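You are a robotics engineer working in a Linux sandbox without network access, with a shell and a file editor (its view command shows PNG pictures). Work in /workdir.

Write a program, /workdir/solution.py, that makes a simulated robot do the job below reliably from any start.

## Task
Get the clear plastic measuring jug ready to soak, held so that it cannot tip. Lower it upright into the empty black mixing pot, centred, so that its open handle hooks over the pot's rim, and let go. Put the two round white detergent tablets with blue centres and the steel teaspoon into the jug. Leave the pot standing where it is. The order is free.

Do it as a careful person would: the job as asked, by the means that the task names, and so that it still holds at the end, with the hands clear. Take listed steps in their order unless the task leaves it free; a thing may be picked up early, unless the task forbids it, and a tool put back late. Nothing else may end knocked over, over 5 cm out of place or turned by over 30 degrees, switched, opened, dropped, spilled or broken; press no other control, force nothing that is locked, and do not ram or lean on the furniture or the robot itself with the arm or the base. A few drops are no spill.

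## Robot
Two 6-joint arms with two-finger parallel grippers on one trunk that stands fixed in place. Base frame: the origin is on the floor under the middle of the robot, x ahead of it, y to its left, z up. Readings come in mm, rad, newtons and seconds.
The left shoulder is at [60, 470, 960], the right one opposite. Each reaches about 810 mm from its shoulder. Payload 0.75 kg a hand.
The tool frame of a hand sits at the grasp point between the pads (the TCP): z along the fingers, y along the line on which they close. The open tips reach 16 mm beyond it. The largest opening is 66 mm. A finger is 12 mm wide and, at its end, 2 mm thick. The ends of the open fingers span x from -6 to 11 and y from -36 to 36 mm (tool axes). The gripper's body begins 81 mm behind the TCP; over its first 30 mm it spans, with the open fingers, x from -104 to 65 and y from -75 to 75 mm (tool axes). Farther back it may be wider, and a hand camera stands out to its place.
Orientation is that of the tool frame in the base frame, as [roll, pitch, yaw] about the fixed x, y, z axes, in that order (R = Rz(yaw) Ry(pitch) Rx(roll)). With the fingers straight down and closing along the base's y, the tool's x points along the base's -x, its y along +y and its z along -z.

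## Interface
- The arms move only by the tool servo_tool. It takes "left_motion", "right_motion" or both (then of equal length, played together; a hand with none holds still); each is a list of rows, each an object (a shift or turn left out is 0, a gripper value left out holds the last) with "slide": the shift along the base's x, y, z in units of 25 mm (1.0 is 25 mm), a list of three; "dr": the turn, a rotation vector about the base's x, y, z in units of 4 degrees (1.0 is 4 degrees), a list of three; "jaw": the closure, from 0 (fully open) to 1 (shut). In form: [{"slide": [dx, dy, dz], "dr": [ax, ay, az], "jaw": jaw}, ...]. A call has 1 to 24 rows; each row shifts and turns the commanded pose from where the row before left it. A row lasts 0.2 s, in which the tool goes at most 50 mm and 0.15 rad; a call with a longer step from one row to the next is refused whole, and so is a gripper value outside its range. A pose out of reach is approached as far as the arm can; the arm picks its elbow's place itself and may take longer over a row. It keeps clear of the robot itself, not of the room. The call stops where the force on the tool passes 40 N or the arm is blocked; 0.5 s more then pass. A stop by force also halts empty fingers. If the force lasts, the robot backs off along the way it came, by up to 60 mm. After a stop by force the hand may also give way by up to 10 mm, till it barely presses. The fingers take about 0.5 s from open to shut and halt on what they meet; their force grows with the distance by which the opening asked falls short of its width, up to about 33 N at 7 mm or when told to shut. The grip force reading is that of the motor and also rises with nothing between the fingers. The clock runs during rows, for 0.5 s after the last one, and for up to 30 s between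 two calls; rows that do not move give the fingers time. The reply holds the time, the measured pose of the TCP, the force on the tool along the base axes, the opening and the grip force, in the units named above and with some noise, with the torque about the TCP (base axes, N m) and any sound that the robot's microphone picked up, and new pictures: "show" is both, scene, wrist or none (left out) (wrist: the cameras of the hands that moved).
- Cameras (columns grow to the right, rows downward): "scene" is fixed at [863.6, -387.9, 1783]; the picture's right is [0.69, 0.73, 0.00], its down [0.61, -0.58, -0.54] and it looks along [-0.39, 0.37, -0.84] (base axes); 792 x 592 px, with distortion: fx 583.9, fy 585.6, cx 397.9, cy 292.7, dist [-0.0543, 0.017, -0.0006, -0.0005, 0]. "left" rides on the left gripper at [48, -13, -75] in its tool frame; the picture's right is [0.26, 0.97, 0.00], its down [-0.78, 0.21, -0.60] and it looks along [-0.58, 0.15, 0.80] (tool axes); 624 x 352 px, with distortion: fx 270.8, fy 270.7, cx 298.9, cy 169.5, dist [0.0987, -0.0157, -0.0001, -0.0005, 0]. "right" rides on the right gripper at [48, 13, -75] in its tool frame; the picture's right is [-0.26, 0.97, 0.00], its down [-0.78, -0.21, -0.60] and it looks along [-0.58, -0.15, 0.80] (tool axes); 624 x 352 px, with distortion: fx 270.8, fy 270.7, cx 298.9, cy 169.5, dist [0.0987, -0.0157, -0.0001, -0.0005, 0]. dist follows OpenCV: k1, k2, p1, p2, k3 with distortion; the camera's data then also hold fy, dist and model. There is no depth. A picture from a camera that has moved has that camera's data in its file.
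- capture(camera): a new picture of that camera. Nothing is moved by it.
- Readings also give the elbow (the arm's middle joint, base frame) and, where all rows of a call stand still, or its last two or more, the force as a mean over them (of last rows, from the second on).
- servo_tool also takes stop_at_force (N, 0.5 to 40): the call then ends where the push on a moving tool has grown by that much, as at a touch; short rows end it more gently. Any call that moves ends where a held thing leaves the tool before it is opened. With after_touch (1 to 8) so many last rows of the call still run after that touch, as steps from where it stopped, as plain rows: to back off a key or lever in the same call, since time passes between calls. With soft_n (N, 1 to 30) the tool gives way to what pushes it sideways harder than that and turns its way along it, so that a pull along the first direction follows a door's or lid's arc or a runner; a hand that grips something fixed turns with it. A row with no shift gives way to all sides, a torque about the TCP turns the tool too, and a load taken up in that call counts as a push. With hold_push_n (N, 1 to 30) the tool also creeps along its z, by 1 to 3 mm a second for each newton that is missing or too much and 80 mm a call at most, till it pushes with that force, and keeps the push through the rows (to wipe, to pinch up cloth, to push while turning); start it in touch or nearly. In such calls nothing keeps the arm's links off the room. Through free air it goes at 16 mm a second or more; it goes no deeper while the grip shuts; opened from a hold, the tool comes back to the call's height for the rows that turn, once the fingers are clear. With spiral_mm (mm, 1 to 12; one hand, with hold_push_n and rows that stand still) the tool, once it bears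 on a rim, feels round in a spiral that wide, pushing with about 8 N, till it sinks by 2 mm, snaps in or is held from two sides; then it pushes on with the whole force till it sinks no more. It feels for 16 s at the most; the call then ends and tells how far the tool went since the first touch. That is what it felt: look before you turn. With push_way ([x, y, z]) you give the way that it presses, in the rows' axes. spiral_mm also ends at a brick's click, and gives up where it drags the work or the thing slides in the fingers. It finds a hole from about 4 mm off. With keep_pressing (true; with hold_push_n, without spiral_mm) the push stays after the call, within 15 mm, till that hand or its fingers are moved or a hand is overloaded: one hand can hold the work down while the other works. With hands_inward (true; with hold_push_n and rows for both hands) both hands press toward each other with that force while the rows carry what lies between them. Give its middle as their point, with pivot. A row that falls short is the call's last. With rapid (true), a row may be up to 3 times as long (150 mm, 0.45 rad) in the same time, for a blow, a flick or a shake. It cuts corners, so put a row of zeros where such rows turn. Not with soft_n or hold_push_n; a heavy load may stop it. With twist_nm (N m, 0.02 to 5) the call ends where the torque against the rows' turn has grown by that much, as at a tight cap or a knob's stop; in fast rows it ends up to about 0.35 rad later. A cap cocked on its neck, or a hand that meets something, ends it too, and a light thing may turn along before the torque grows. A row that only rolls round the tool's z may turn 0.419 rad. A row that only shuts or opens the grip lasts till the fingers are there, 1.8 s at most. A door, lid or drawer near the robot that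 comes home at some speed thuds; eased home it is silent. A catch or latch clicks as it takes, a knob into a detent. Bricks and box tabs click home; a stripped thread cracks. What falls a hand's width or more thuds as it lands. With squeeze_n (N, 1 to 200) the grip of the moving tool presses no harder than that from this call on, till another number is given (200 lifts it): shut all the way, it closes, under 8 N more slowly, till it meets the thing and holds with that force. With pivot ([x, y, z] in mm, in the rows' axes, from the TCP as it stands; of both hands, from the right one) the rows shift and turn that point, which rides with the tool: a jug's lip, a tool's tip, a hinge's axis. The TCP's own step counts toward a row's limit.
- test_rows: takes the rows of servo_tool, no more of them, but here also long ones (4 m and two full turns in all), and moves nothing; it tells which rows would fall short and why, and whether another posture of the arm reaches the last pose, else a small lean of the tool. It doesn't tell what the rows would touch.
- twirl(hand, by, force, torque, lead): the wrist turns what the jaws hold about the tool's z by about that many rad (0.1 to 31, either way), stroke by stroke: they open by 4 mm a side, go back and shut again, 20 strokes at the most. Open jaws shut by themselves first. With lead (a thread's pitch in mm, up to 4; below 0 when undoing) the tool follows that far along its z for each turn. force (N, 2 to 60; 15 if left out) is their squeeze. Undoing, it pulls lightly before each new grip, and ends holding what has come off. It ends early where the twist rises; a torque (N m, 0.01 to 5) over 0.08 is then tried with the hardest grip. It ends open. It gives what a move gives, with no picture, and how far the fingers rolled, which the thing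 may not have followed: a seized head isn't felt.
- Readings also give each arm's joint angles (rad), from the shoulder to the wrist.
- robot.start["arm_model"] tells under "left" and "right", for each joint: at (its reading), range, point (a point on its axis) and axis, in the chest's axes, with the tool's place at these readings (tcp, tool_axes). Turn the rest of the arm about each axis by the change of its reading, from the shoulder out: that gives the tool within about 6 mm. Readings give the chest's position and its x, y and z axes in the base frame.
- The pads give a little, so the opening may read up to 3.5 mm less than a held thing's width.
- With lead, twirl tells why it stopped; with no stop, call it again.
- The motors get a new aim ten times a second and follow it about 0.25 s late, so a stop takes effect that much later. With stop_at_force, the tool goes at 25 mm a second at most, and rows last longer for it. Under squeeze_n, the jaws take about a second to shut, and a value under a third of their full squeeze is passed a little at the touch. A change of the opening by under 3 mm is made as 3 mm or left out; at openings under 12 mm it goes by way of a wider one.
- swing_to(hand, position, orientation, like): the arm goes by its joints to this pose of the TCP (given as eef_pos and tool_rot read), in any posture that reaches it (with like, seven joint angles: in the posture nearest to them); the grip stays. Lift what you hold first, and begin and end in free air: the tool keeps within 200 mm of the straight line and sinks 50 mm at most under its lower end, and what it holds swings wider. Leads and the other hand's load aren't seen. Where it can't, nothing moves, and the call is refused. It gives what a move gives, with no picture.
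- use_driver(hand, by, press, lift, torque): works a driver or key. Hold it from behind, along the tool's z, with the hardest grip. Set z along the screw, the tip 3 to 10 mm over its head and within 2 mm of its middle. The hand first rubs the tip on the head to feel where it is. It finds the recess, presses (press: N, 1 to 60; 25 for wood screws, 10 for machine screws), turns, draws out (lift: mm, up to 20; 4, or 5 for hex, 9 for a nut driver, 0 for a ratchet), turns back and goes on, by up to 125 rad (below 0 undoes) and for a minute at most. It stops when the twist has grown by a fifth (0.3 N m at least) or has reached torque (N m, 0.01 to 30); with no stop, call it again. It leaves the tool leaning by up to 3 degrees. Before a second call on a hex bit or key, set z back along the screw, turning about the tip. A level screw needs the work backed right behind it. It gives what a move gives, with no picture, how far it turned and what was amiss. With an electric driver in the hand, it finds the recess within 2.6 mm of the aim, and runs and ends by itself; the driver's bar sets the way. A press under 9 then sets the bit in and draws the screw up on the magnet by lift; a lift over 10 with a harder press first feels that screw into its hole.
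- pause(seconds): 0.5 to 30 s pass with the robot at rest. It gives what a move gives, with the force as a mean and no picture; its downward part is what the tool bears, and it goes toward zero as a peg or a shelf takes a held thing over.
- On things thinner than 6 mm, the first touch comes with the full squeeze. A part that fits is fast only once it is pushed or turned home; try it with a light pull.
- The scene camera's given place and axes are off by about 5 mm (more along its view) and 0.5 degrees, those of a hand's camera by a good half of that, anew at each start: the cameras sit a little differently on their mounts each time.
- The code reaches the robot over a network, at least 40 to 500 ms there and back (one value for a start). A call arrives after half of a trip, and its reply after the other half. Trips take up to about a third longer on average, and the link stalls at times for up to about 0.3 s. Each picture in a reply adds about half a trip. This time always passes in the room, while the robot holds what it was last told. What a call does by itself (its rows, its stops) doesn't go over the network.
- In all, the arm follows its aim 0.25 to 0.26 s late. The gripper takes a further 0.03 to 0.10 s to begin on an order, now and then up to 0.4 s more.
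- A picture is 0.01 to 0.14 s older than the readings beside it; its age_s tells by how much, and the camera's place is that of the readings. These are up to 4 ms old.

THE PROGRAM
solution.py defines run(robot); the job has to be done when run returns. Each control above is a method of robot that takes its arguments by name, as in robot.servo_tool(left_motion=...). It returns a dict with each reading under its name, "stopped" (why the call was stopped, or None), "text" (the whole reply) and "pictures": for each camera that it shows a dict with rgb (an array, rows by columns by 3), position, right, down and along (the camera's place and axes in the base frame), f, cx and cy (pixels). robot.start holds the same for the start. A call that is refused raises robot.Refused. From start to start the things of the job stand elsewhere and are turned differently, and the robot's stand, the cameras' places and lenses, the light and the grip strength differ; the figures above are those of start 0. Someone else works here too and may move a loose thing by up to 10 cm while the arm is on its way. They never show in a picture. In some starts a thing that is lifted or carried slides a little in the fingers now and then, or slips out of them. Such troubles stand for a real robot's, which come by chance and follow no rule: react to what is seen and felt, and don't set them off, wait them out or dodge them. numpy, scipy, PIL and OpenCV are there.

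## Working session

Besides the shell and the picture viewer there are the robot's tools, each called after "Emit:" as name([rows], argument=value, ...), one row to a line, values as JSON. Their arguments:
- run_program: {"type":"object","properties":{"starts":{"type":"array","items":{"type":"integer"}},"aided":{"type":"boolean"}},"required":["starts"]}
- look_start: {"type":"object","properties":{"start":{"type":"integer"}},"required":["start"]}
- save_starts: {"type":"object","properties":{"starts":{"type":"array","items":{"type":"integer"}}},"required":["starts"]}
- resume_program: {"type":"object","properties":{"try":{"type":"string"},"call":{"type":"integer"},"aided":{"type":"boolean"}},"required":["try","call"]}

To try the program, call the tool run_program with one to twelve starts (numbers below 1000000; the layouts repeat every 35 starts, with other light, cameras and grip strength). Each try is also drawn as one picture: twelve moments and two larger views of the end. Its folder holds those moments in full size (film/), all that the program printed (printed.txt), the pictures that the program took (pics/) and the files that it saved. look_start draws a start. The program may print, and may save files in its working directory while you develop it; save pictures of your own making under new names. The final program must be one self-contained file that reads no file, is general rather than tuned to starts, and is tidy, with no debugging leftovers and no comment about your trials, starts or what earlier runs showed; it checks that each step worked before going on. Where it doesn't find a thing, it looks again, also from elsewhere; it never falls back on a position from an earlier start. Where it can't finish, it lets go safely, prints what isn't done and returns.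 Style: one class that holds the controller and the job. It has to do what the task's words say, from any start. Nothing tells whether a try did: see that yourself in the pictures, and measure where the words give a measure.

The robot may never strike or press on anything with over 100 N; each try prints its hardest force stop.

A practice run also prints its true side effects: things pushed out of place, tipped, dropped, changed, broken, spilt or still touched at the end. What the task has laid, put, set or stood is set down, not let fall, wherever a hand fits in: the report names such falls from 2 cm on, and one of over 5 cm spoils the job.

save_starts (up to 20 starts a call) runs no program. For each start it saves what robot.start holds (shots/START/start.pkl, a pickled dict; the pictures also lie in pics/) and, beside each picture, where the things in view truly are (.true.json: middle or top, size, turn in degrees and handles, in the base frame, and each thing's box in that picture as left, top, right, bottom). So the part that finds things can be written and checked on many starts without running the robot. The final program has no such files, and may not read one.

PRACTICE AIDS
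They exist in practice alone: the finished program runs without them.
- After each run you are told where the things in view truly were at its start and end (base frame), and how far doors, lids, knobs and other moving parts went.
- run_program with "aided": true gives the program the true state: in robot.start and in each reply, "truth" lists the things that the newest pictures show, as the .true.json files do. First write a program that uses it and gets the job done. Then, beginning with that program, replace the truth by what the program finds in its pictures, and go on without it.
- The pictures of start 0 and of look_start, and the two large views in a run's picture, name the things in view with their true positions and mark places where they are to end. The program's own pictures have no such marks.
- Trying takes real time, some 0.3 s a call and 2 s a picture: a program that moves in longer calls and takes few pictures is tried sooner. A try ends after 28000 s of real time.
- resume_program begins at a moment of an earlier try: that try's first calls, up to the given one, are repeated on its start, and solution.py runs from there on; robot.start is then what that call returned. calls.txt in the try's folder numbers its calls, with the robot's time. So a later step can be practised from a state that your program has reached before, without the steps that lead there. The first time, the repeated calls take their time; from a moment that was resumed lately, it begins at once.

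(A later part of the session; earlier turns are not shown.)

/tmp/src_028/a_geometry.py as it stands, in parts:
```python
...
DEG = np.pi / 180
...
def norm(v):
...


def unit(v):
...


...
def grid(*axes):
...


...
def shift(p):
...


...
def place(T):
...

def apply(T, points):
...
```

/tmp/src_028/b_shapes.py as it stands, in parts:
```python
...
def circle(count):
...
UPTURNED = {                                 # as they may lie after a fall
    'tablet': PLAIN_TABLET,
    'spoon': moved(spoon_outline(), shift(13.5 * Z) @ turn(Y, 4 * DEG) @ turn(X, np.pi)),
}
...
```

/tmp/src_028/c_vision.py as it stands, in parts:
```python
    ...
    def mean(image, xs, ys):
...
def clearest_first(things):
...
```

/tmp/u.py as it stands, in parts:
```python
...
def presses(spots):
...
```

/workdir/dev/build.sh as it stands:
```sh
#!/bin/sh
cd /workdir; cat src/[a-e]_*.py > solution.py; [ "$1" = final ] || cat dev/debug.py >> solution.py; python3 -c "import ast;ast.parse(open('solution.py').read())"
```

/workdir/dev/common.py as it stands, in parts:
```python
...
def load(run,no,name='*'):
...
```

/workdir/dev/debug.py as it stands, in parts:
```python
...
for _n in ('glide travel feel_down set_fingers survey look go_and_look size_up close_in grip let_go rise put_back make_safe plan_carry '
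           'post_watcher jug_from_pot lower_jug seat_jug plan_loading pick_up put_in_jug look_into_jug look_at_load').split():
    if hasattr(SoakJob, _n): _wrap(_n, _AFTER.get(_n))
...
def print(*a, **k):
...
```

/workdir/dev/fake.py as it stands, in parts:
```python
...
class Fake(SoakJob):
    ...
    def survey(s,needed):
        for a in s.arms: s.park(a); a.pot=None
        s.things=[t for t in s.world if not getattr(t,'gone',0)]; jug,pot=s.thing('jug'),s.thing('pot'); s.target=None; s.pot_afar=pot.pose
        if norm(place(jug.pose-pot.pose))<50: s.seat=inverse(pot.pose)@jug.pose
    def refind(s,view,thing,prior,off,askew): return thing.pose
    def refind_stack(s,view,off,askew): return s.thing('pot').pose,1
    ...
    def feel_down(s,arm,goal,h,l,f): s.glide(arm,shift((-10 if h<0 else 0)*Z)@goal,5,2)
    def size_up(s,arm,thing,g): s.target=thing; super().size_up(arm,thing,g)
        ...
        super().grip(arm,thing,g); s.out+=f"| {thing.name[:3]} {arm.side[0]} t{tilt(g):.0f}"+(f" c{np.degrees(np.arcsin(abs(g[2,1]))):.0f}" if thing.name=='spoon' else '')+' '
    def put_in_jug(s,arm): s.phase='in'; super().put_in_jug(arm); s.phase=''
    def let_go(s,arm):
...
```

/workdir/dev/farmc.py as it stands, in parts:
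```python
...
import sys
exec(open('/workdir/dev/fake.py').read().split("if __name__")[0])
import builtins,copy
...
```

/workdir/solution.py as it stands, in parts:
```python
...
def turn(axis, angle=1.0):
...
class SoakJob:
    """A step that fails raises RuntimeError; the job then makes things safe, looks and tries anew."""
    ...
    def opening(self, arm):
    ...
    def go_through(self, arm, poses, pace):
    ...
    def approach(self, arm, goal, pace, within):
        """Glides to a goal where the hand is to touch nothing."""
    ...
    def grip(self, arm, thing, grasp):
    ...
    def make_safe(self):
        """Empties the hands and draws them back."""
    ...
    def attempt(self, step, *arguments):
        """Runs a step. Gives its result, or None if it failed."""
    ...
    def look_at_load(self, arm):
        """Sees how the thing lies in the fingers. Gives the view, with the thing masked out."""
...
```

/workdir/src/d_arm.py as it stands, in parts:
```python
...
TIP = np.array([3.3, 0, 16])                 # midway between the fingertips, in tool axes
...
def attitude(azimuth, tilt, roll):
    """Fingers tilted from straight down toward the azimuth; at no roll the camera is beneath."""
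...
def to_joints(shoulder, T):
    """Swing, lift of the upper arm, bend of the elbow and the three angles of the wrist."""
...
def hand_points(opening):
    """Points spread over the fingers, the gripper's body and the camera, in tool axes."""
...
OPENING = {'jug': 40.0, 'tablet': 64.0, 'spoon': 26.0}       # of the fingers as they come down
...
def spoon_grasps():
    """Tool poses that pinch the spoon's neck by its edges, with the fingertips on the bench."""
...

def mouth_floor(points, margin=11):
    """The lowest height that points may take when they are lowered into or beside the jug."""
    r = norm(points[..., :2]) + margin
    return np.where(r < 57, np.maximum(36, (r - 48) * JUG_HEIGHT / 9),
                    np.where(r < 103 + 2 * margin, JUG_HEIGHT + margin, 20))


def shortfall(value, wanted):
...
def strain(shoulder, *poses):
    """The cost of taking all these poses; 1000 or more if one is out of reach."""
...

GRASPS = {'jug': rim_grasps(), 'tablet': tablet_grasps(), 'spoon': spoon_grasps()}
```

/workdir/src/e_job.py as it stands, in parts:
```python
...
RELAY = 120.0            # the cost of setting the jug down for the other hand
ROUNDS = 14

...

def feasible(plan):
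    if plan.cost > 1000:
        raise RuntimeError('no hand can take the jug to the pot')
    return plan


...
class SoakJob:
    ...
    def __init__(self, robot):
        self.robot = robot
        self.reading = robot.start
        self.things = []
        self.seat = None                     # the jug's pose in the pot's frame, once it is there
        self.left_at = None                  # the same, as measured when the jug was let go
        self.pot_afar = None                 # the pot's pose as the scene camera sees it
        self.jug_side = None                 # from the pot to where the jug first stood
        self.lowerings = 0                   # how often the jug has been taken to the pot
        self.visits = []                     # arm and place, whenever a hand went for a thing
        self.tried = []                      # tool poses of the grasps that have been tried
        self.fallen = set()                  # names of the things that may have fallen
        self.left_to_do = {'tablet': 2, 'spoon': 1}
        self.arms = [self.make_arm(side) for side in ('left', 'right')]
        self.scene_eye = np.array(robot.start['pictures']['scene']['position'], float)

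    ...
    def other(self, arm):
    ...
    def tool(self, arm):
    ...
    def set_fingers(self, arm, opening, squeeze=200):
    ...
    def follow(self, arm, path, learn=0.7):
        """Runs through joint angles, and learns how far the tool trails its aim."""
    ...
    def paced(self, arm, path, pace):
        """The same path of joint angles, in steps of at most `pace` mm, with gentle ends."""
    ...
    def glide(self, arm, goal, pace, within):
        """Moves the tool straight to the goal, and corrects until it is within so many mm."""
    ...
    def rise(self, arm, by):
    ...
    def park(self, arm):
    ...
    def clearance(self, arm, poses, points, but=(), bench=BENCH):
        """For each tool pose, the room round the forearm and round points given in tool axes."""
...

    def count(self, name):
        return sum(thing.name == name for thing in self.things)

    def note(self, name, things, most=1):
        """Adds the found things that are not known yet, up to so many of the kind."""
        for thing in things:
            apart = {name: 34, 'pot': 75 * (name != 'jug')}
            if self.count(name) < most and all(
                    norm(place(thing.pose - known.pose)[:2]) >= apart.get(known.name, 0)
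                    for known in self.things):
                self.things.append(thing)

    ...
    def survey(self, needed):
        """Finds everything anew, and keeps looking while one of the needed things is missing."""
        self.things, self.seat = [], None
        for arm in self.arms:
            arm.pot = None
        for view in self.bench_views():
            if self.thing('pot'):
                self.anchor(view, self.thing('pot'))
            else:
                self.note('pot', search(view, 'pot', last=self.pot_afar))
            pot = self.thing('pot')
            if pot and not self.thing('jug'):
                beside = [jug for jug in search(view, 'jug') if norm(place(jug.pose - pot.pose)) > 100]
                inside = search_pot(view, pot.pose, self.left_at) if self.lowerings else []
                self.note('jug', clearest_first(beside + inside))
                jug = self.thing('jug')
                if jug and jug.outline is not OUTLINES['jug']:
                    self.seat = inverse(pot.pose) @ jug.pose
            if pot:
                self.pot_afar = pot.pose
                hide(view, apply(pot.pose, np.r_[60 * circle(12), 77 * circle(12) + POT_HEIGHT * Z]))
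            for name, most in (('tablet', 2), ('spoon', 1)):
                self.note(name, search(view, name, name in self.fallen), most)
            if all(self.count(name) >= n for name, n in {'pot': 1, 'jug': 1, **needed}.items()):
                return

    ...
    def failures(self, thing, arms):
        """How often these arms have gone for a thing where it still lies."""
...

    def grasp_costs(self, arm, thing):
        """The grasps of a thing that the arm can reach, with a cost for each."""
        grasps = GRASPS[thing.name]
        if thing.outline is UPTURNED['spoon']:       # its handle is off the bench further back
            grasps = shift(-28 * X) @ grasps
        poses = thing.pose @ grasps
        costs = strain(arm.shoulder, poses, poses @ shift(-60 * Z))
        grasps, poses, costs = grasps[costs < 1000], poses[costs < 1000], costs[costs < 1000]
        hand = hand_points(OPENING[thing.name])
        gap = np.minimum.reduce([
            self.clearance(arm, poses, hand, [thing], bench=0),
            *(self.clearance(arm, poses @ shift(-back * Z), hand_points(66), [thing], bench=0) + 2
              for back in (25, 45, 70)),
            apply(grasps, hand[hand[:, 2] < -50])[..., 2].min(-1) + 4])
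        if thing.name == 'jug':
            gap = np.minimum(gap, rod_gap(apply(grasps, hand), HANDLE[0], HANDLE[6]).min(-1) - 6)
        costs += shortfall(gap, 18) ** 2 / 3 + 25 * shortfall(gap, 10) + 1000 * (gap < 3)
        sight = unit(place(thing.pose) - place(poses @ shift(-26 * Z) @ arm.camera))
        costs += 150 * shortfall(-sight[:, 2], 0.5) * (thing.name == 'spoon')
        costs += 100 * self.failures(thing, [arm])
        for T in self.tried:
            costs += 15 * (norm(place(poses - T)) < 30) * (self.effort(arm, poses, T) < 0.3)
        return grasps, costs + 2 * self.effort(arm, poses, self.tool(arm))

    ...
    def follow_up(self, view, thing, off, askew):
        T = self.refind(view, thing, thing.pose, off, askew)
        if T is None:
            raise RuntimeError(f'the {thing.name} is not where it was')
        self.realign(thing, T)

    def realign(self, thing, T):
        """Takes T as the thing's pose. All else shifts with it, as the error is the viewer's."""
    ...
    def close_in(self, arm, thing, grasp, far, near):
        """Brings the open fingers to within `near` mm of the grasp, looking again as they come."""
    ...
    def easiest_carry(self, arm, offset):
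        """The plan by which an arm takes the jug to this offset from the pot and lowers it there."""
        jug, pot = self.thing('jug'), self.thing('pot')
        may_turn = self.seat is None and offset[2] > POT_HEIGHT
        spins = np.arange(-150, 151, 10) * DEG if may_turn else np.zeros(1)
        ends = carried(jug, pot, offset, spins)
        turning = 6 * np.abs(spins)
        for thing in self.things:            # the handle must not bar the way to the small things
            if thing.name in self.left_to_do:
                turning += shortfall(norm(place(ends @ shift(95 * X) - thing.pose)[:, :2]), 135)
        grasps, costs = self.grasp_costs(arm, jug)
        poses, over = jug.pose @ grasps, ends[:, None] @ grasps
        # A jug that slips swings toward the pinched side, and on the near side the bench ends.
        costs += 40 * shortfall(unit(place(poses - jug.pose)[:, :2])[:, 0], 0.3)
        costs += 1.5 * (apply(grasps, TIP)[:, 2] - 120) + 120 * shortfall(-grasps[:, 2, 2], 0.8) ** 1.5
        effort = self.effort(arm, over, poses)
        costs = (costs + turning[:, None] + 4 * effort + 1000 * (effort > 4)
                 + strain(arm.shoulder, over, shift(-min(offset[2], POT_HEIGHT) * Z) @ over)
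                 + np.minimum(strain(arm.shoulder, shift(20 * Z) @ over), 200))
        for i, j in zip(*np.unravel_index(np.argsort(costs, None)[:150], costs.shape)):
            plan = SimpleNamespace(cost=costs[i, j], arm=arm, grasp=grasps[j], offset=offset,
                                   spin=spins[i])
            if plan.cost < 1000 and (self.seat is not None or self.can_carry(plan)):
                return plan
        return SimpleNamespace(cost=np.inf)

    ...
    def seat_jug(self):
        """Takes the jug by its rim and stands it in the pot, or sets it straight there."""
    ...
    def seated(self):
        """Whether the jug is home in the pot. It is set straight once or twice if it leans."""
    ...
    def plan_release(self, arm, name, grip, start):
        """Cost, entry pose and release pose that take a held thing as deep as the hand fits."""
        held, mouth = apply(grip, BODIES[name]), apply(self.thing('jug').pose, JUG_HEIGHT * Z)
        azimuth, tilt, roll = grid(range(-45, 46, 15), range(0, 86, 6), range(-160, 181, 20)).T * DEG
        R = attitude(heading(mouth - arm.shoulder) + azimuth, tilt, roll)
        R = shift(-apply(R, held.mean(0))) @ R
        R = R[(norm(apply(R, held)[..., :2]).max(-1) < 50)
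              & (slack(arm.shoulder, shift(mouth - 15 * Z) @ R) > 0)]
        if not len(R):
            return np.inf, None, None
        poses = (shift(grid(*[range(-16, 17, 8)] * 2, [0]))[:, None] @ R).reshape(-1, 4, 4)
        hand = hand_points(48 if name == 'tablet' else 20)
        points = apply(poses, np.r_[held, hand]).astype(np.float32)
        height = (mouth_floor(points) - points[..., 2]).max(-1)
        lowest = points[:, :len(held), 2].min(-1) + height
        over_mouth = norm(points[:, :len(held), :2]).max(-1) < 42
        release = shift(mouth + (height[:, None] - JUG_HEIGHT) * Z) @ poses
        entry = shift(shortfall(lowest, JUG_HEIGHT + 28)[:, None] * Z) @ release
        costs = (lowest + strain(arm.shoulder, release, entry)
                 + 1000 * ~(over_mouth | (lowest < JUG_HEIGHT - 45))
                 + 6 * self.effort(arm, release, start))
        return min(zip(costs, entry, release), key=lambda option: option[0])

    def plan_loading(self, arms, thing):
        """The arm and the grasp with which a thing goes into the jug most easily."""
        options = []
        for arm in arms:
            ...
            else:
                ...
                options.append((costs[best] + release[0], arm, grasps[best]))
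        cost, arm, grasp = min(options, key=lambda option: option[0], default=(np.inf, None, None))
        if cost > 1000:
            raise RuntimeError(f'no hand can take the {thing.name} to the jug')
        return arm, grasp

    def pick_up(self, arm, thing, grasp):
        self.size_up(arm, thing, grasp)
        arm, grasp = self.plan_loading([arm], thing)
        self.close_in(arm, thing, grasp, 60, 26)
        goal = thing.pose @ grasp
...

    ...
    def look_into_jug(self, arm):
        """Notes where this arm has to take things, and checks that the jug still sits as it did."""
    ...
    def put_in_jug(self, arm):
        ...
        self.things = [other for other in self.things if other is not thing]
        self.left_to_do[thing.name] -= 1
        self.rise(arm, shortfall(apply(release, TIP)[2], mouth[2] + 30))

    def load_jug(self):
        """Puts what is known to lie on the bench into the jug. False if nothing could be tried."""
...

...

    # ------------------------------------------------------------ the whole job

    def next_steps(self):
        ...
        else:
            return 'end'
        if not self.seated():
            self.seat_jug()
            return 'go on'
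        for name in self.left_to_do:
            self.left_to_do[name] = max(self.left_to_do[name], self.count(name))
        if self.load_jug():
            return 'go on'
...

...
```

```bash
cd /workdir && cat > /tmp/e.py <<'EOF'
import sys; sys.path.insert(0,'dev'); from ed import *
sub(A,'''def mouth_floor(''','''def presses(spots):
    """Tool poses in which the shut fingertips rest on these points of a thing."""
    azimuth, tilt, roll = grid(range(0, 360, 10), range(0, 61, 6), [-30, 0, 30, 150, 180, 210]).T * DEG
    R = attitude(azimuth, tilt, roll)
    lowest = apply(R, grid([-4.7, 4.7], [-3, 3], [0]))[..., 2:].min(1)
    return (shift(np.array(spots)[:, None] - lowest * Z) @ R @ shift(-TIP)).reshape(-1, 4, 4)


def mouth_floor(''')
sub(A,"'spoon': spoon_grasps()}","'spoon': spoon_grasps()}\nPRESSES = {'tablet': presses(8 * circle(6) + 15 * Z), 'spoon': presses([[47, 0, 3], [-52, 0, 3]])}")
sub(J,'''    def grasp_costs(self, arm, thing):
        """The grasps of a thing that the arm can reach, with a cost for each."""
        grasps = GRASPS[thing.name]
        if thing.outline is UPTURNED['spoon']:       # its handle is off the bench further back
            grasps = shift(-28 * X) @ grasps
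        poses = thing.pose @ grasps
        costs = strain(arm.shoulder, poses, poses @ shift(-60 * Z))
        grasps, poses, costs = grasps[costs < 1000], poses[costs < 1000], costs[costs < 1000]
        hand = hand_points(OPENING[thing.name])
''','''    def grasp_costs(self, arm, thing, drag=None):
        """The grasps of a thing that the arm can reach, or the presses to drag it by, with costs."""
        grasps, hand = GRASPS[thing.name], hand_points(OPENING[thing.name])
        if drag is not None:
            grasps, hand = PRESSES[thing.name], hand_points(0)
        elif thing.outline is UPTURNED['spoon']:     # its handle is off the bench further back
            grasps = shift(-28 * X) @ grasps
        poses = thing.pose @ grasps
        costs = strain(arm.shoulder, poses, poses @ shift(-60 * Z))
        grasps, poses, costs = grasps[costs < 1000], poses[costs < 1000], costs[costs < 1000]
''')
sub(J,'''        costs += shortfall(gap, 18) ** 2 / 3''','''        if drag is not None:
            gap = np.minimum(gap, self.clearance(arm, shift(drag) @ poses, hand, [thing], bench=0))
            costs += strain(arm.shoulder, shift(drag) @ poses) + 60 * np.abs(grasps[:, 2, 1])
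        costs += shortfall(gap, 18) ** 2 / 3''')
sub(J,'''        """The arm and the grasp with which a thing goes into the jug most easily."""''','''        """Cost, arm and grasp with which a thing goes into the jug most easily."""''')
sub(J,'''        cost, arm, grasp = min(options, key=lambda option: option[0], default=(np.inf, None, None))
        if cost > 1000:
            raise RuntimeError(f'no hand can take the {thing.name} to the jug')
        return arm, grasp
''','''        return cheapest(options)

    def plan_drag(self, arms, thing, drag):
        """Cost, arm and press with which a thing is dragged most easily."""
        options = []
        for arm in arms:
            options += [(cost, arm, press) for press, cost in zip(*self.grasp_costs(arm, thing, drag))]
        return cheapest(options)

    def draw_in(self, thing):
        """Drags a thing that is hard to grasp toward where the small things first lay, if it can."""
        way = (self.midst - place(thing.pose)) * [1, 1, 0]
        drag = unit(way) * min(norm(way), 55)
        cost, arm, press = self.plan_drag(self.arms, thing, drag)
        if cost > 1000 or norm(drag) < 25:
            return False
        self.park(self.other(arm))
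        self.size_up(arm, thing, press)
        cost, _, press = self.plan_drag([arm], thing, drag)
        if cost > 1000:
            raise RuntimeError(f'the {arm.side} hand cannot reach the {thing.name}')
        self.close_in(arm, thing, press, 60, 34)
        self.set_fingers(arm, 0)
        self.glide(arm, shift(12 * Z) @ thing.pose @ press, 6, 2)
        self.feel_down(arm, thing.pose @ press, 8, -10, 6)
        poses = shift(np.linspace(0, drag, 6) - 8 * Z) @ self.tool(arm)
        self.follow(arm, self.paced(arm, to_joints(arm.shoulder, poses), 5), learn=0)
        self.rise(arm, 40)
        return True
''')
sub(J,'''        arm, grasp = self.plan_loading([arm], thing)
''','''        cost, _, grasp = self.plan_loading([arm], thing)
        if cost > 1000:
            raise RuntimeError(f'the {arm.side} hand cannot take the {thing.name} to the jug')
        self.left_to_do[thing.name] = max(self.left_to_do[thing.name], 1)
''')
s=open(J).read()
a=s.index("    def load_jug(self"); b=s.index("    # ------------------------------------------------------------ the whole job")
s=s[:a]+'''    def load(self, thing, limit):
        """Puts a thing into the jug, unless the cost of that is over the limit."""
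        cost, arm, grasp = self.plan_loading(self.arms, thing)
        if cost > limit:
            return False
        self.park(self.other(arm))
        if arm.pot is None:
            self.look_into_jug(arm)
        self.pick_up(arm, thing, grasp)
        self.put_in_jug(arm)
        self.look_into_jug(arm)
        return True

    def load_jug(self):
        """Deals with what is known to lie on the bench, the easy things first. False if it cannot."""
        def order(thing):
            return self.failures(thing, self.arms), thing.name == 'spoon', place(thing.pose)[0]

        loose = sorted((thing for thing in self.small_things() if order(thing)[0] < 6), key=order)
        return (any([self.load(thing, AWKWARD) for thing in loose])
                or any(self.draw_in(thing) or self.load(thing, 1000) for thing in loose))

'''+s[b:]
open(J,'w').write(s)
sub(J,'''        for name in self.left_to_do:
            self.left_to_do[name] = max(self.left_to_do[name], self.count(name))
''','')
sub(J,'''            return 'end'
        if not self.seated():''','''            return 'end'
        if not self.seated():''')
sub(J,'''    def count(self, name):''','''    def small_things(self):
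        return [thing for thing in self.things if thing.name in self.left_to_do]

    def count(self, name):''')
sub(J,'''        for thing in self.things:            # the handle must not bar the way to the small things
            if thing.name in self.left_to_do:
                turning += shortfall(''','''        for thing in self.small_things():    # the handle must not bar the way to them
            turning += shortfall(''')
sub(J,'''        for thing in things:
            apart =''','''        for thing in things:
            thing.quality -= 0.08 * sum(what == name and norm(at - place(thing.pose)) < 40
                                        for what, at in self.vain_looks)
        for thing in clearest_first(things):
            apart =''')
sub(J,'''        if T is None:
            raise RuntimeError(f'the {thing.name} is not where it was')
''','''        if T is None:
            if thing.name in self.left_to_do:
                self.vain_looks.append((thing.name, place(thing.pose)))
            raise RuntimeError(f'the {thing.name} is not where it was')
''')
sub(J,"        self.tried = [] ","        self.vain_looks = []                 # name and place, whenever a hand found nothing there\n        self.tried = [] ")
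sub(J,"        self.lowerings = 0 ","        self.midst = None                    # the middle of the small things, as they first lay\n        self.lowerings = 0 ")
sub(J,'''            if all(self.count(name) >= n''','''            if self.midst is None and self.small_things():
                self.midst = np.mean([place(thing.pose) for thing in self.small_things()], 0)
            if all(self.count(name) >= n''')
sub(J,'''        self.left_to_do[thing.name] -= 1
''','''        self.left_to_do[thing.name] -= 1
        if not self.left_to_do[thing.name]:
            self.fallen.discard(thing.name)
''')
sub(J,'''def feasible(plan):''','''def cheapest(options):
    return min(options, key=lambda option: option[0], default=(np.inf, None, None))


def feasible(plan):''')
sub(J,"        return min(zip(costs, entry, release), key=lambda option: option[0])","        return cheapest(zip(costs, entry, release))")
sub(J,"""        if not len(R):
            return np.inf, None, None
""","""        if not len(R):
            return cheapest([])
""")
sub(J,"ROUNDS = 14","AWKWARD = 330.0          # the cost from which a thing is dragged rather than grasped\nROUNDS = 18")
EOF
python3 /tmp/e.py
python3 - <<'EOF'
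p='/workdir/dev/fake.py'; s=open(p).read()
s=s.replace("s.pot_afar=pot.pose\n","s.pot_afar=pot.pose\n        if s.midst is None: s.midst=np.mean([place(t.pose) for t in s.small_things()],0)\n")
s=s.replace("    def put_in_jug(","""    def draw_in(s,th):
        s.press=None; r=super().draw_in(th)
        if r: th.pose=shift(s.dragged)@th.pose; s.out+=f'| drag {th.name[:3]} {s.press} '
        return r
    def plan_drag(s,arms,th,drag):
        r=super().plan_drag(arms,th,drag); s.dragged=drag
        if r[1]: s.press=f'{r[1].side[0]} t{tilt(r[2]):.0f} c{r[0]:.0f}'
        return r
    def put_in_jug(""")
open(p,'w').write(s)
EOF
cat > dev/fdrag.py <<'EOF'
import sys
exec(open('/workdir/dev/fake.py').read().split("if __name__")[0])
import builtins
keep=pickle.load(open(f'/tmp/far{sys.argv[1]}.pkl','rb')); last=None; out=[]
for i,k,T in keep:
    if i!=last:
        j=Fake(i); j.survey({}); j.seat_jug(); j.survey({}); last=i
        base=list(j.things); order=sorted(j.small_things(),key=lambda t:(t.name=='spoon',place(t.pose)[0]))
    th=order[k]; j.things=[t for t in base if t.name in('jug','pot') or t is th]; T0=th.pose; th.pose=T; s=''
    for _ in range(3):
        c=min(j.grasp_costs(a,th)[1].min(initial=9999) for a in j.arms)
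        if c<250: s+=f'g{c:.0f}'; break
        way=(j.midst-place(th.pose))*[1,1,0]; drag=unit(way)*min(norm(way),55); p=j.plan_drag(j.arms,th,drag)
        if p[0]>1000: s+=f'FAIL{min(c,999):.0f}'; break
        s+=f'{p[1].side[0]}{p[0]:.0f}>'; th.pose=shift(drag)@th.pose
    if s[0]!='g': out.append((th.name[0],int(min(norm(place(T)-a.shoulder) for a in j.arms)),int(norm(place(T-j.thing('pot').pose))),s))
    th.pose=T0
print(' '.join('%s%d,%d:%s'%o for o in sorted(out)))
EOF
(timeout 570 python3 dev/fdrag.py 0 > /tmp/a.txt 2>&1 & timeout 570 python3 dev/fdrag.py 17 > /tmp/b.txt 2>&1; wait; cat /tmp/a.txt /tmp/b.txt)
```

```text
s720,309:r62>g95 s747,336:r174>r60>g52 s748,339:r255>r69>g66 s754,412:r86>g9 s765,356:r63>g15 s767,363:r288>g15 s769,421:r92>g17 s771,428:r61>g48 s776,503:r81>g44 s780,342:r116>g26 s782,380:r82>g48 s795,421:FAIL999 s796,397:FAIL999 t522,108:r57>g27 t525,115:r315>g26 t543,131:r120>g18 t545,134:r203>g17 t596,105:r5>g4 t653,114:l233>g7 t657,110:r5>g4 t685,105:r139>g9 t705,136:r36>g5 t739,336:l346>l324>l72> t750,345:FAIL999 t754,344:FAIL999 t759,356:FAIL999 t760,174:FAIL999 t761,355:FAIL999 t766,258:r159>g19 t768,281:r101>g11 t769,291:r86>g21 t769,291:r92>g16 t770,334:r91>g19 t770,368:r103>g19 t772,367:FAIL999 t774,268:r189>g19 t778,290:r171>g26 t783,338:r203>g28 t790,379:FAIL999 t790,382:FAIL999 t792,369:FAIL999 t793,377:FAIL999 t794,359:FAIL999 t797,318:FAIL999
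s756,351:r143>g8 s759,456:r93>g21 s763,455:r121>g17 s767,436:r105>g28 s770,426:r61>g31 s773,432:r151>g33 s775,338:r119>g24 s777,380:r308>g24 s781,454:r312>g58 s798,408:FAIL999 t593,115:r16>g4 t657,115:r66>g7 t662,122:r25>g4 t674,104:r62>g5 t689,116:r43>g5 t699,136:FAIL321 t702,122:r156>g12 t714,166:r119>g7 t715,158:FAIL999 t766,349:r80>g11 t767,232:r98>g13 t768,282:r87>g12 t771,267:r103>g14 t772,220:r184>g17 t773,308:r112>g19 t773,419:r152>g18 t777,369:r193>g21 t778,254:r279>g20 t778,295:r200>g23 t779,391:r212>g23 t782,287:r261>g27 t782,293:r239>g26 t783,271:r214>g30 t784,261:r234>g39 t784,301:r282>g28 t791,302:FAIL999 t796,287:FAIL999 t797,366:FAIL999
```

```bash
cd /workdir && cat > dev/dragtest.py <<'EOF'

# ======== DEV ONLY: drags things about
def _drags(self):
    self.survey({'tablet': 2, 'spoon': 1}); midst = self.midst; sh = self.arms[1].shoulder
    def pick(name): return max((t for t in self.things if t.name == name), key=lambda t: place(t.pose)[0])
    for name, out in (('tablet', 1), ('tablet', 0), ('spoon', 0), ('spoon', 2)):
        th = pick(name); p = place(th.pose).copy()
        self.midst = {0: midst, 1: p + 55 * unit(np.array([1, .25, 0])), 2: p + [40, 0, 0]}[out]
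        r = self.attempt(self.draw_in, th); T = self.tool(self.arms[1])
        if r is None: self.make_safe()
        self.survey({'tablet': 2, 'spoon': 1})
        now = min((t for t in self.things if t.name == name), key=lambda t: norm(place(t.pose) - p), default=None)
        print(name, r, 'from', int(norm(p - sh)), 'want', (self.midst - p)[:2].round(), 'got', now and (place(now.pose) - p)[:2].round(), 'tilt', int(np.degrees(np.arccos(-T[2, 2]))))
SoakJob.run = _drags
EOF
sed -i "s/'post_watcher jug_from_pot/'draw_in post_watcher jug_from_pot/" dev/debug.py; sh dev/build.sh && cat dev/dragtest.py >> solution.py
```

```text
(no output)
```

Emit:
run_program(starts=[0,7,19,30], aided=true)

```text
start 0: the program ran to its end; ended at 177 s after 94 calls; force stops 0; side effects: none; picture: runs/030_start0/film.png
truly, at the start (base frame, mm): measuring jug middle [549.0, 142.0, 932.0], turned -129.0 degrees; mixing pot middle [358.0, 16.0, 927.0], turned 127.0 degrees; detergent tablet middle [643.0, -92.0, 868.0], turned 45.0 degrees; detergent tablet middle [519.0, -119.0, 868.0], turned -168.0 degrees; teaspoon middle [635.0, -246.0, 867.0], turned 149.0 degrees
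truly, at the end (base frame, mm): measuring jug middle [549.0, 142.0, 932.0], turned -129.0 degrees; mixing pot middle [358.0, 16.0, 927.0], turned 127.0 degrees; detergent tablet middle [643.0, -92.0, 868.0], turned 45.0 degrees; detergent tablet middle [519.0, -119.0, 868.0], turned -168.0 degrees; teaspoon middle [663.0, -195.0, 867.0], turned 144.0 degrees
truly, parts that move: back right carcass screw slides from -1 (shut) to 23 (open) mm: 0 at the start, 0 to 0 on the way, 0 at the end; front right carcass screw slides from -1 (shut) to 23 (open) mm: 0 at the start, 0 to 0 on the way, 0 at the end; vice jaw slides from -2 (shut) to 55 (open) mm: -2 at the start, -2 to -2 on the way, -2 at the end; sealant gun rod slides from -1 (shut) to 70 (open) mm: -0 at the start, -0 to -0 on the way, -0 at the end; vice handle turns from 0 (shut) to 4900 (open) degrees: 0 at the start, 0 to 0 on the way, 0 at the end
Trouble: the tablet is not where it was
tablet None from 703 want [53. 13.] got [ 0. -0.] tilt 61
tablet True from 703 want [-45. -59.] got [-0. -0.] tilt 48
spoon True from 623 want [-34.  93.] got [-13.  48.] tilt 19
spoon True from 630 want [40.  0.] got [41.  3.] tilt 27

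start 7: the program ran to its end; ended at 182 s after 101 calls; force stops 0; side effects: none; picture: runs/030_start7/film.png
truly, at the start (base frame, mm): measuring jug middle [501.0, 196.0, 932.0], turned 71.0 degrees; mixing pot middle [417.0, -42.0, 927.0], turned -127.0 degrees; detergent tablet middle [643.0, -92.0, 868.0], turned 45.0 degrees; detergent tablet middle [531.0, -153.0, 868.0], turned 127.0 degrees; teaspoon middle [713.0, -238.0, 867.0], turned -148.0 degrees
truly, at the end (base frame, mm): measuring jug middle [501.0, 196.0, 932.0], turned 71.0 degrees; mixing pot middle [417.0, -42.0, 927.0], turned -127.0 degrees; detergent tablet middle [655.0, -88.0, 868.0], turned 44.0 degrees; detergent tablet middle [531.0, -153.0, 868.0], turned 127.0 degrees; teaspoon middle [709.0, -201.0, 867.0], turned -149.0 degrees
truly, parts that move: front right carcass screw slides from -1 (shut) to 23 (open) mm: 0 at the start, 0 to 0 on the way, 0 at the end; back right carcass screw slides from -1 (shut) to 23 (open) mm: 0 at the start, 0 to 0 on the way, 0 at the end; vice jaw slides from -2 (shut) to 55 (open) mm: -2 at the start, -2 to -2 on the way, -2 at the end; sealant gun rod slides from -1 (shut) to 70 (open) mm: -0 at the start, -0 to -0 on the way, -0 at the end; vice handle turns from 0 (shut) to 4900 (open) degrees: 0 at the start, 0 to 0 on the way, 0 at the end
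tablet True from 719 want [53. 13.] got [11.  3.] tilt 49
tablet True from 731 want [-25. -71.] got [0. 0.] tilt 55
spoon True from 714 want [-82.  75.] got [-37.  35.] tilt 35
spoon True from 694 want [40.  0.] got [33.  3.] tilt 35

start 19: the program ran to its end; ended at 163 s after 107 calls; force stops 0; side effects: none; picture: runs/030_start19/film.png
truly, at the start (base frame, mm): measuring jug middle [566.0, 136.0, 932.0], turned -61.0 degrees; mixing pot middle [426.0, -36.0, 927.0], turned -132.0 degrees; detergent tablet middle [643.0, -92.0, 868.0], turned 45.0 degrees; detergent tablet middle [549.0, -85.0, 868.0], turned -150.0 degrees; teaspoon middle [626.0, -246.0, 867.0], turned -68.0 degrees
truly, at the end (base frame, mm): measuring jug middle [566.0, 136.0, 932.0], turned -61.0 degrees; mixing pot middle [426.0, -36.0, 927.0], turned -132.0 degrees; detergent tablet middle [648.0, -86.0, 868.0], turned 46.0 degrees; detergent tablet middle [549.0, -85.0, 868.0], turned -150.0 degrees; teaspoon middle [662.0, -194.0, 867.0], turned -66.0 degrees
truly, parts that move: back right carcass screw slides from -1 (shut) to 23 (open) mm: 0 at the start, 0 to 0 on the way, 0 at the end; front right carcass screw slides from -1 (shut) to 23 (open) mm: 0 at the start, 0 to 0 on the way, 0 at the end; vice jaw slides from -2 (shut) to 55 (open) mm: -2 at the start, -2 to -2 on the way, -2 at the end; sealant gun rod slides from -1 (shut) to 70 (open) mm: -0 at the start, -0 to -0 on the way, -0 at the end; vice handle turns from 0 (shut) to 4900 (open) degrees: 0 at the start, 0 to 0 on the way, 0 at the end
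tablet True from 704 want [53. 13.] got [4. 6.] tilt 57
tablet True from 711 want [-42. -55.] got [0. 1.] tilt 54
spoon True from 617 want [-20. 110.] got [-8. 63.] tilt 23
spoon True from 634 want [40.  0.] got [ 44. -11.] tilt 38

start 30: the program ran to its end; ended at 171 s after 99 calls; force stops 0; side effects: none; picture: runs/030_start30/film.png
truly, at the start (base frame, mm): measuring jug middle [556.0, 210.0, 932.0], turned 72.0 degrees; mixing pot middle [416.0, 33.0, 927.0], turned 108.0 degrees; detergent tablet middle [643.0, -92.0, 868.0], turned 45.0 degrees; detergent tablet middle [532.0, -190.0, 868.0], turned 71.0 degrees; teaspoon middle [723.0, -202.0, 867.0], turned 128.0 degrees
truly, at the end (base frame, mm): measuring jug middle [556.0, 210.0, 932.0], turned 72.0 degrees; mixing pot middle [416.0, 33.0, 927.0], turned 108.0 degrees; detergent tablet middle [655.0, -90.0, 868.0], turned 42.0 degrees; detergent tablet middle [532.0, -190.0, 868.0], turned 71.0 degrees; teaspoon middle [724.0, -187.0, 867.0], turned 122.0 degrees
truly, parts that move: back right carcass screw slides from -1 (shut) to 23 (open) mm: 0 at the start, 0 to 0 on the way, 0 at the end; vice jaw slides from -2 (shut) to 55 (open) mm: -2 at the start, -2 to -2 on the way, -2 at the end; sealant gun rod slides from -1 (shut) to 70 (open) mm: -0 at the start, -0 to -0 on the way, -0 at the end; vice handle turns from 0 (shut) to 4900 (open) degrees: 0 at the start, 0 to 0 on the way, 0 at the end; front right carcass screw slides from -1 (shut) to 23 (open) mm: 0 at the start, 0 to 0 on the way, 0 at the end
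tablet True from 694 want [53. 13.] got [11.  2.] tilt 60
tablet True from 704 want [-23. -71.] got [-0.  0.] tilt 57
spoon True from 712 want [-89.  41.] got [-31.  14.] tilt 42
spoon True from 690 want [40.  0.] got [32.  1.] tilt 46
```

```bash
cd /workdir && awk '/> draw_in/{n++} n==2' runs/030_start7/log.txt | grep -v "TEXT\|TRUTH" | cut -c1-175 | head -32; tail -n +1 runs/030_start7/calls.txt | sed -n '36,52p' | cut -c1-200
```

```text
  47.8 c27  > draw_in tablet
  47.8 c27    > size_up right tablet [-12.4 -13.5 30.9 | -180.0 54.0 -120.0]
  47.8 c27      > go_and_look right  220 [651.8 -84.2 890.8 | -180.0 54.0 -120.0] 
  47.8 c27        > set_fingers right 66
  52.3 c28          width 66.0 grip 0.0
  52.3 c28        > travel right [639.8 -150.6 966.9 | -144.0 -18.7 -32.7]
  59.0 c30          at [ 0.  -0.4 -3.2] [-0.   1.6  0.6] lag [ 2.1  0.7  3.5  0.2 -1.  -0.3] F [-20.4 -11.5  -2.4] w 66.0
  59.0 c30        > look right
  59.0 c31      track tablet d031 q=0.83 [655.4 -86.4 864.2 | 1.4 -0.1 -0.0] moved [ -8.8 -15.7   4.3] [ 1.4 -0.1  0. ]
  59.0 c31    > close_in right tablet [-12.4 -13.5 30.9 | -180.0 54.0 -120.0] 60 34
  59.0 c31      > travel right [618.6 -143.5 929.0 | 178.9 55.2 -120.9]
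  65.7 c32        at [ 1.4  1.  -0.1] [ 0.5 -0.8  0. ] lag [ 1.1  0.   3.6 -0.1 -0.4 -0.3] F [1.6 0.9 6.2] w 66.0
  65.7 c32      > look right
  65.7 c33      track tablet d033 q=0.78 [651.4 -86.8 858.8 | 2.7 0.8 0.0] moved [-4.1 -0.5 -5.4] [1.3 0.9 0. ]
  65.7 c33      > glide right [625.9 -126.5 908.3 | 176.4 55.9 -122.9] 12 2.5
  68.5 c34        at [-0.3  0.  -0.9] [ 0.2 -0.3 -0.1] lag [ 1.3  0.   4.2 -0.3 -0.2 -0.3] F [-17.   -6.4   4.3] w 66.0
  68.5 c34      > look right
  68.5 c35      track tablet d035 q=0.78 [651.7 -87.4 857.8 | 3.0 0.9 0.0] moved [ 0.4 -0.6 -1.1] [0.4 0.1 0. ]
  68.5 c35      > set_fingers right 64.0
  70.7 c36        width 66.0 grip 0.0
  70.7 c36    > set_fingers right 0
  72.3 c37      width 0.0 grip 24.0
  72.3 c37    > glide right [639.8 -102.6 900.1 | 176.0 56.1 -123.3] 6 2
  76.8 c40      at [ 1.1 -0.1  0.5] [ 0.2 -0.2 -0. ] lag [ 2.4 -1.8  3.2 -0.5 -0.1 -0.6] F [-0.4 -0.3  3.8] w 0.0
  76.8 c40    > feel_down right [639.8 -102.6 888.1 | 176.0 56.1 -123.3] 8 -10 6
  86.1 c49      at [-0.3  1.3  2.7] [ 0.4 -0.2 -0. ] lag [ 2.2 -1.1  3.8 -0.4 -0.3 -0.4] F [-5.7 -1.1  4.4] w 0.0
  89.8 c50    > rise right 40
  91.6 c51  > survey {'tablet': 2, 'spoon': 1}
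  91.6 c51    > travel right [299.9 -470.1 1159.9 | 180.0 0.0 180.0]
  96.1 c52      at [ 0.4 -0.7 15.2] [-0.1 -1.6 -0.5] lag [ 1.7 -0.3 -1.  -0.1  0.2 -0.2] F [11.7  0.3  8.4] w 0.0
  96.1 c52    > look
  96.1 c53    pot [427.6 -27.5 858.7 | 0.0 0.0 0.0]
36 70.7 s servo_tool
37 72.3 s servo_tool
38 74.5 s servo_tool
39 75.8 s servo_tool
40 76.8 s servo_tool
41 77.9 s servo_tool
42 78.9 s servo_tool
43 79.9 s servo_tool
44 80.9 s servo_tool
45 82.0 s servo_tool
46 83.0 s servo_tool
47 84.0 s servo_tool
48 85.0 s servo_tool
49 86.1 s servo_tool
50 89.8 s servo_tool
51 91.6 s servo_tool
52 96.1 s servo_tool
```

```bash
cd /workdir && cat > dev/shorttest.py <<'EOF'

# ======== DEV ONLY: short pinches of the tablet
def _tab(past, height, t):
    azimuth, tilt, roll = grid(range(0, 360, 10), [t], [0, 180]).T * DEG
    return turn(Z, azimuth) @ shift([past, 0, height]) @ attitude(0, tilt, roll) @ shift(-TIP)
def _short(self):
    arm = self.arms[1]
    for past, height, t in ((-2, 8, 54), (-6, 8, 54), (-9, 8, 54), (-12, 8, 54), (-7, 10, 60)):
        GRASPS['tablet'] = _tab(past, height, t); self.visits = []; self.tried = []
        self.survey({'tablet': 2})
        th = max((t for t in self.things if t.name == 'tablet'), key=lambda t: place(t.pose)[0])
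        def one():
            g, c = self.grasp_costs(arm, th); g = g[c.argmin()]
            self.size_up(arm, th, g); self.close_in(arm, th, g, 60, 26)
            self.approach(arm, th.pose @ g, 6, 2.5); self.grip(arm, th, g); w = self.opening(arm)
            lifted = shift(8 * Z) @ self.tool(arm); self.go_through(arm, [lifted, lifted @ shift(-45 * Z)], 14)
            before = arm.grip; self.look_at_load(arm)
            return f'w {w} then {self.opening(arm)} moved {place(arm.grip - before).round()} cost {c.min():.0f}'
        print(past, height, t, self.attempt(one)); self.make_safe()
SoakJob.run = _short
EOF
sh dev/build.sh && cat dev/shorttest.py >> solution.py
```

```text
(no output)
```

Emit:
run_program(starts=[0,7,30], aided=true)

```text
start 0: the program ran to its end; ended at 210 s after 100 calls; force stops 0; side effects: none; picture: runs/031_start0/film.png
truly, at the start (base frame, mm): measuring jug middle [549.0, 142.0, 932.0], turned -129.0 degrees; mixing pot middle [358.0, 16.0, 927.0], turned 127.0 degrees; detergent tablet middle [643.0, -92.0, 868.0], turned 45.0 degrees; detergent tablet middle [519.0, -119.0, 868.0], turned -168.0 degrees; teaspoon middle [635.0, -246.0, 867.0], turned 149.0 degrees
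truly, at the end (base frame, mm): measuring jug middle [549.0, 142.0, 932.0], turned -129.0 degrees; mixing pot middle [358.0, 16.0, 927.0], turned 127.0 degrees; detergent tablet middle [712.0, -114.0, 868.0], turned 52.0 degrees; detergent tablet middle [519.0, -119.0, 868.0], turned -168.0 degrees; teaspoon middle [635.0, -246.0, 867.0], turned 149.0 degrees
truly, parts that move: back right carcass screw slides from -1 (shut) to 23 (open) mm: 0 at the start, 0 to 0 on the way, 0 at the end; front right carcass screw slides from -1 (shut) to 23 (open) mm: 0 at the start, 0 to 0 on the way, 0 at the end; vice jaw slides from -2 (shut) to 55 (open) mm: -2 at the start, -2 to -2 on the way, -2 at the end; sealant gun rod slides from -1 (shut) to 70 (open) mm: -0 at the start, -0 to -0 on the way, -0 at the end; vice handle turns from 0 (shut) to 4900 (open) degrees: 0 at the start, 0 to 0 on the way, 0 at the end; sealant gun trigger slides from 0 (shut) to 20 (open) mm: -0 at the start, -0 to -0 on the way, -0 at the end
Trouble: the tablet is not where it was
-2 8 54 None
-6 8 54 w 35.2 then 35.2 moved [-0.  0. -1.] cost 34
-9 8 54 w 35.2 then 35.2 moved [ 0.  0. -2.] cost 35
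Trouble: the tablet is not in the fingers
-12 8 54 None
Trouble: the tablet is not where it was
-7 10 60 None

start 7: the program ran to its end; ended at 194 s after 89 calls; force stops 0; side effects: none; picture: runs/031_start7/film.png
truly, at the start (base frame, mm): measuring jug middle [501.0, 196.0, 932.0], turned 71.0 degrees; mixing pot middle [417.0, -42.0, 927.0], turned -127.0 degrees; detergent tablet middle [643.0, -92.0, 868.0], turned 45.0 degrees; detergent tablet middle [531.0, -153.0, 868.0], turned 127.0 degrees; teaspoon middle [713.0, -238.0, 867.0], turned -148.0 degrees
truly, at the end (base frame, mm): measuring jug middle [501.0, 196.0, 932.0], turned 71.0 degrees; mixing pot middle [417.0, -42.0, 927.0], turned -127.0 degrees; detergent tablet middle [632.0, -99.0, 868.0], turned 20.0 degrees; detergent tablet middle [531.0, -153.0, 868.0], turned 127.0 degrees; teaspoon middle [713.0, -238.0, 867.0], turned -148.0 degrees
truly, parts that move: front right carcass screw slides from -1 (shut) to 23 (open) mm: 0 at the start, 0 to 0 on the way, 0 at the end; back right carcass screw slides from -1 (shut) to 23 (open) mm: 0 at the start, 0 to 0 on the way, 0 at the end; vice jaw slides from -2 (shut) to 55 (open) mm: -2 at the start, -2 to -2 on the way, -2 at the end; sealant gun rod slides from -1 (shut) to 70 (open) mm: -0 at the start, -0 to -0 on the way, -0 at the end; vice handle turns from 0 (shut) to 4900 (open) degrees: 0 at the start, 0 to 0 on the way, 0 at the end
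-2 8 54 w 38.2 then 38.2 moved [-1.  1. -2.] cost 30
Trouble: stopped in row 6 (right hand): the held thing left the tool; the commanded pose is now the measured one
-6 8 54 None
Trouble: the tablet is not in the fingers
-9 8 54 None
Trouble: the tablet is not in the fingers
-12 8 54 None
Trouble: the tablet is not where it was
-7 10 60 None

start 30: the program ran to its end; ended at 212 s after 115 calls; force stops 0; side effects: none; picture: runs/031_start30/film.png
truly, at the start (base frame, mm): measuring jug middle [556.0, 210.0, 932.0], turned 72.0 degrees; mixing pot middle [416.0, 33.0, 927.0], turned 108.0 degrees; detergent tablet middle [643.0, -92.0, 868.0], turned 45.0 degrees; detergent tablet middle [532.0, -190.0, 868.0], turned 71.0 degrees; teaspoon middle [723.0, -202.0, 867.0], turned 128.0 degrees
truly, at the end (base frame, mm): measuring jug middle [556.0, 210.0, 932.0], turned 72.0 degrees; mixing pot middle [416.0, 33.0, 927.0], turned 108.0 degrees; detergent tablet middle [669.0, -80.0, 868.0], turned -2.0 degrees; detergent tablet middle [532.0, -190.0, 868.0], turned 71.0 degrees; teaspoon middle [723.0, -202.0, 867.0], turned 128.0 degrees
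truly, parts that move: back right carcass screw slides from -1 (shut) to 23 (open) mm: 0 at the start, 0 to 0 on the way, 0 at the end; vice jaw slides from -2 (shut) to 55 (open) mm: -2 at the start, -2 to -2 on the way, -2 at the end; sealant gun rod slides from -1 (shut) to 70 (open) mm: -0 at the start, -0 to -0 on the way, -0 at the end; vice handle turns from 0 (shut) to 4900 (open) degrees: 0 at the start, 0 to 0 on the way, 0 at the end; front right carcass screw slides from -1 (shut) to 23 (open) mm: 0 at the start, 0 to 0 on the way, 0 at the end
-2 8 54 w 37.8 then 37.8 moved [-2. -1. -1.] cost 33
-6 8 54 w 33.8 then 33.8 moved [-0.  0.  0.] cost 33
Trouble: stopped in row 1 (right hand): the held thing left the tool; the commanded pose is now the measured one
-9 8 54 w 33.8 then 33.8 moved [0. 0. 0.] cost 31
Trouble: the tablet is not where it was
-12 8 54 None
Trouble: the tablet is not where it was
-7 10 60 None
```

```bash
cd /workdir && grep -B3 "tablet is not where" runs/03[01]_start*/log.txt | grep "track\|PRINT" | cut -c6-170
```

```text
030_start0/log.txt-  27.1 c10      track tablet d010 q=0.75 [634.2 -87.9 853.5 | -0.7 -2.0 0.0] moved [-0.8  1.1  0.3] [-0.1 -0.1  0. ]
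030_start0/log.txt-  27.1 c10      track tablet d010 q=0.75 [634.2 -87.8 853.5 | -0.7 -2.0 0.0] moved [-0.8  1.1  0.3] [-0.1 -0.1  0. ]
030_start0/log.txt:  27.1 c10  PRINT Trouble: the tablet is not where it was
031_start0/log.txt-  25.0 c10    track tablet d010 q=0.54 [634.4 -88.1 855.2 | -0.0 -1.9 -0.0] moved [-3.   1.6  2.6] [ 0.4 -0.3 -0. ]
031_start0/log.txt-  25.0 c10    track tablet d010 q=0.60 [646.7 -105.4 856.8 | -0.4 -1.9 0.0] moved [  9.2 -15.7   4.2] [ 0.  -0.3 -0. ]
031_start0/log.txt:  25.0 c10  PRINT Trouble: the tablet is not where it was
031_start0/log.txt- 202.2 c98    track tablet d098 q=0.76 [703.0 -110.7 854.3 | -0.1 -2.4 -0.0] moved [-1.7 -0.2  1.3] [ 0.3 -0.5  0. ]
031_start0/log.txt- 202.2 c98    track tablet d098 q=0.76 [702.4 -111.3 854.3 | -0.1 -2.5 -0.0] moved [-2.3 -0.7  1.4] [ 0.3 -0.5  0. ]
031_start0/log.txt: 202.2 c98  PRINT Trouble: the tablet is not where it was
031_start30/log.txt- 178.5 c102   track tablet d102 q=0.78 [668.4 -92.5 856.7 | 1.4 -1.0 -0.0] moved [-0.  -1.1  1.7] [ 0.2 -0.6 -0. ]
031_start30/log.txt- 178.5 c102   track tablet d102 q=0.78 [668.1 -92.5 856.7 | 1.4 -1.0 -0.0] moved [-0.3 -1.1  1.7] [ 0.2 -0.6 -0. ]
031_start30/log.txt: 178.5 c102 PRINT Trouble: the tablet is not where it was
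031_start30/log.txt- 204.4 c113   track tablet d113 q=0.75 [678.6 -94.8 869.9 | 4.7 -2.4 -0.1] moved [-0.9 -1.1 -0.7] [ 0.7 -0.4  0. ]
031_start30/log.txt- 204.4 c113   track tablet d113 q=0.75 [678.2 -95.4 870.0 | 4.6 -2.4 -0.1] moved [-1.3 -1.7 -0.6] [ 0.6 -0.4  0. ]
031_start30/log.txt: 204.4 c113 PRINT Trouble: the tablet is not where it was
031_start7/log.txt- 185.8 c87    track tablet d087 q=0.76 [627.0 -100.2 857.6 | 2.9 1.1 0.0] moved [-0.6 -1.5 -0.2] [ 0.4 -0.   0. ]
031_start7/log.txt- 185.8 c87    track tablet d087 q=0.76 [626.6 -101.0 857.6 | 2.9 1.2 0.0] moved [-1.  -2.4 -0.1] [0.3 0.  0. ]
031_start7/log.txt: 185.8 c87  PRINT Trouble: the tablet is not where it was
```

```bash
cd /workdir && python3 dev/crop.py /tmp/v.png 3 400 runs/030_start0/d010.jpg runs/031_start0/d010.jpg runs/031_start0/d098.jpg runs/031_start30/d102.jpg runs/031_start30/d113.jpg runs/031_start7/d087.jpg
```

```text
(no output)
```

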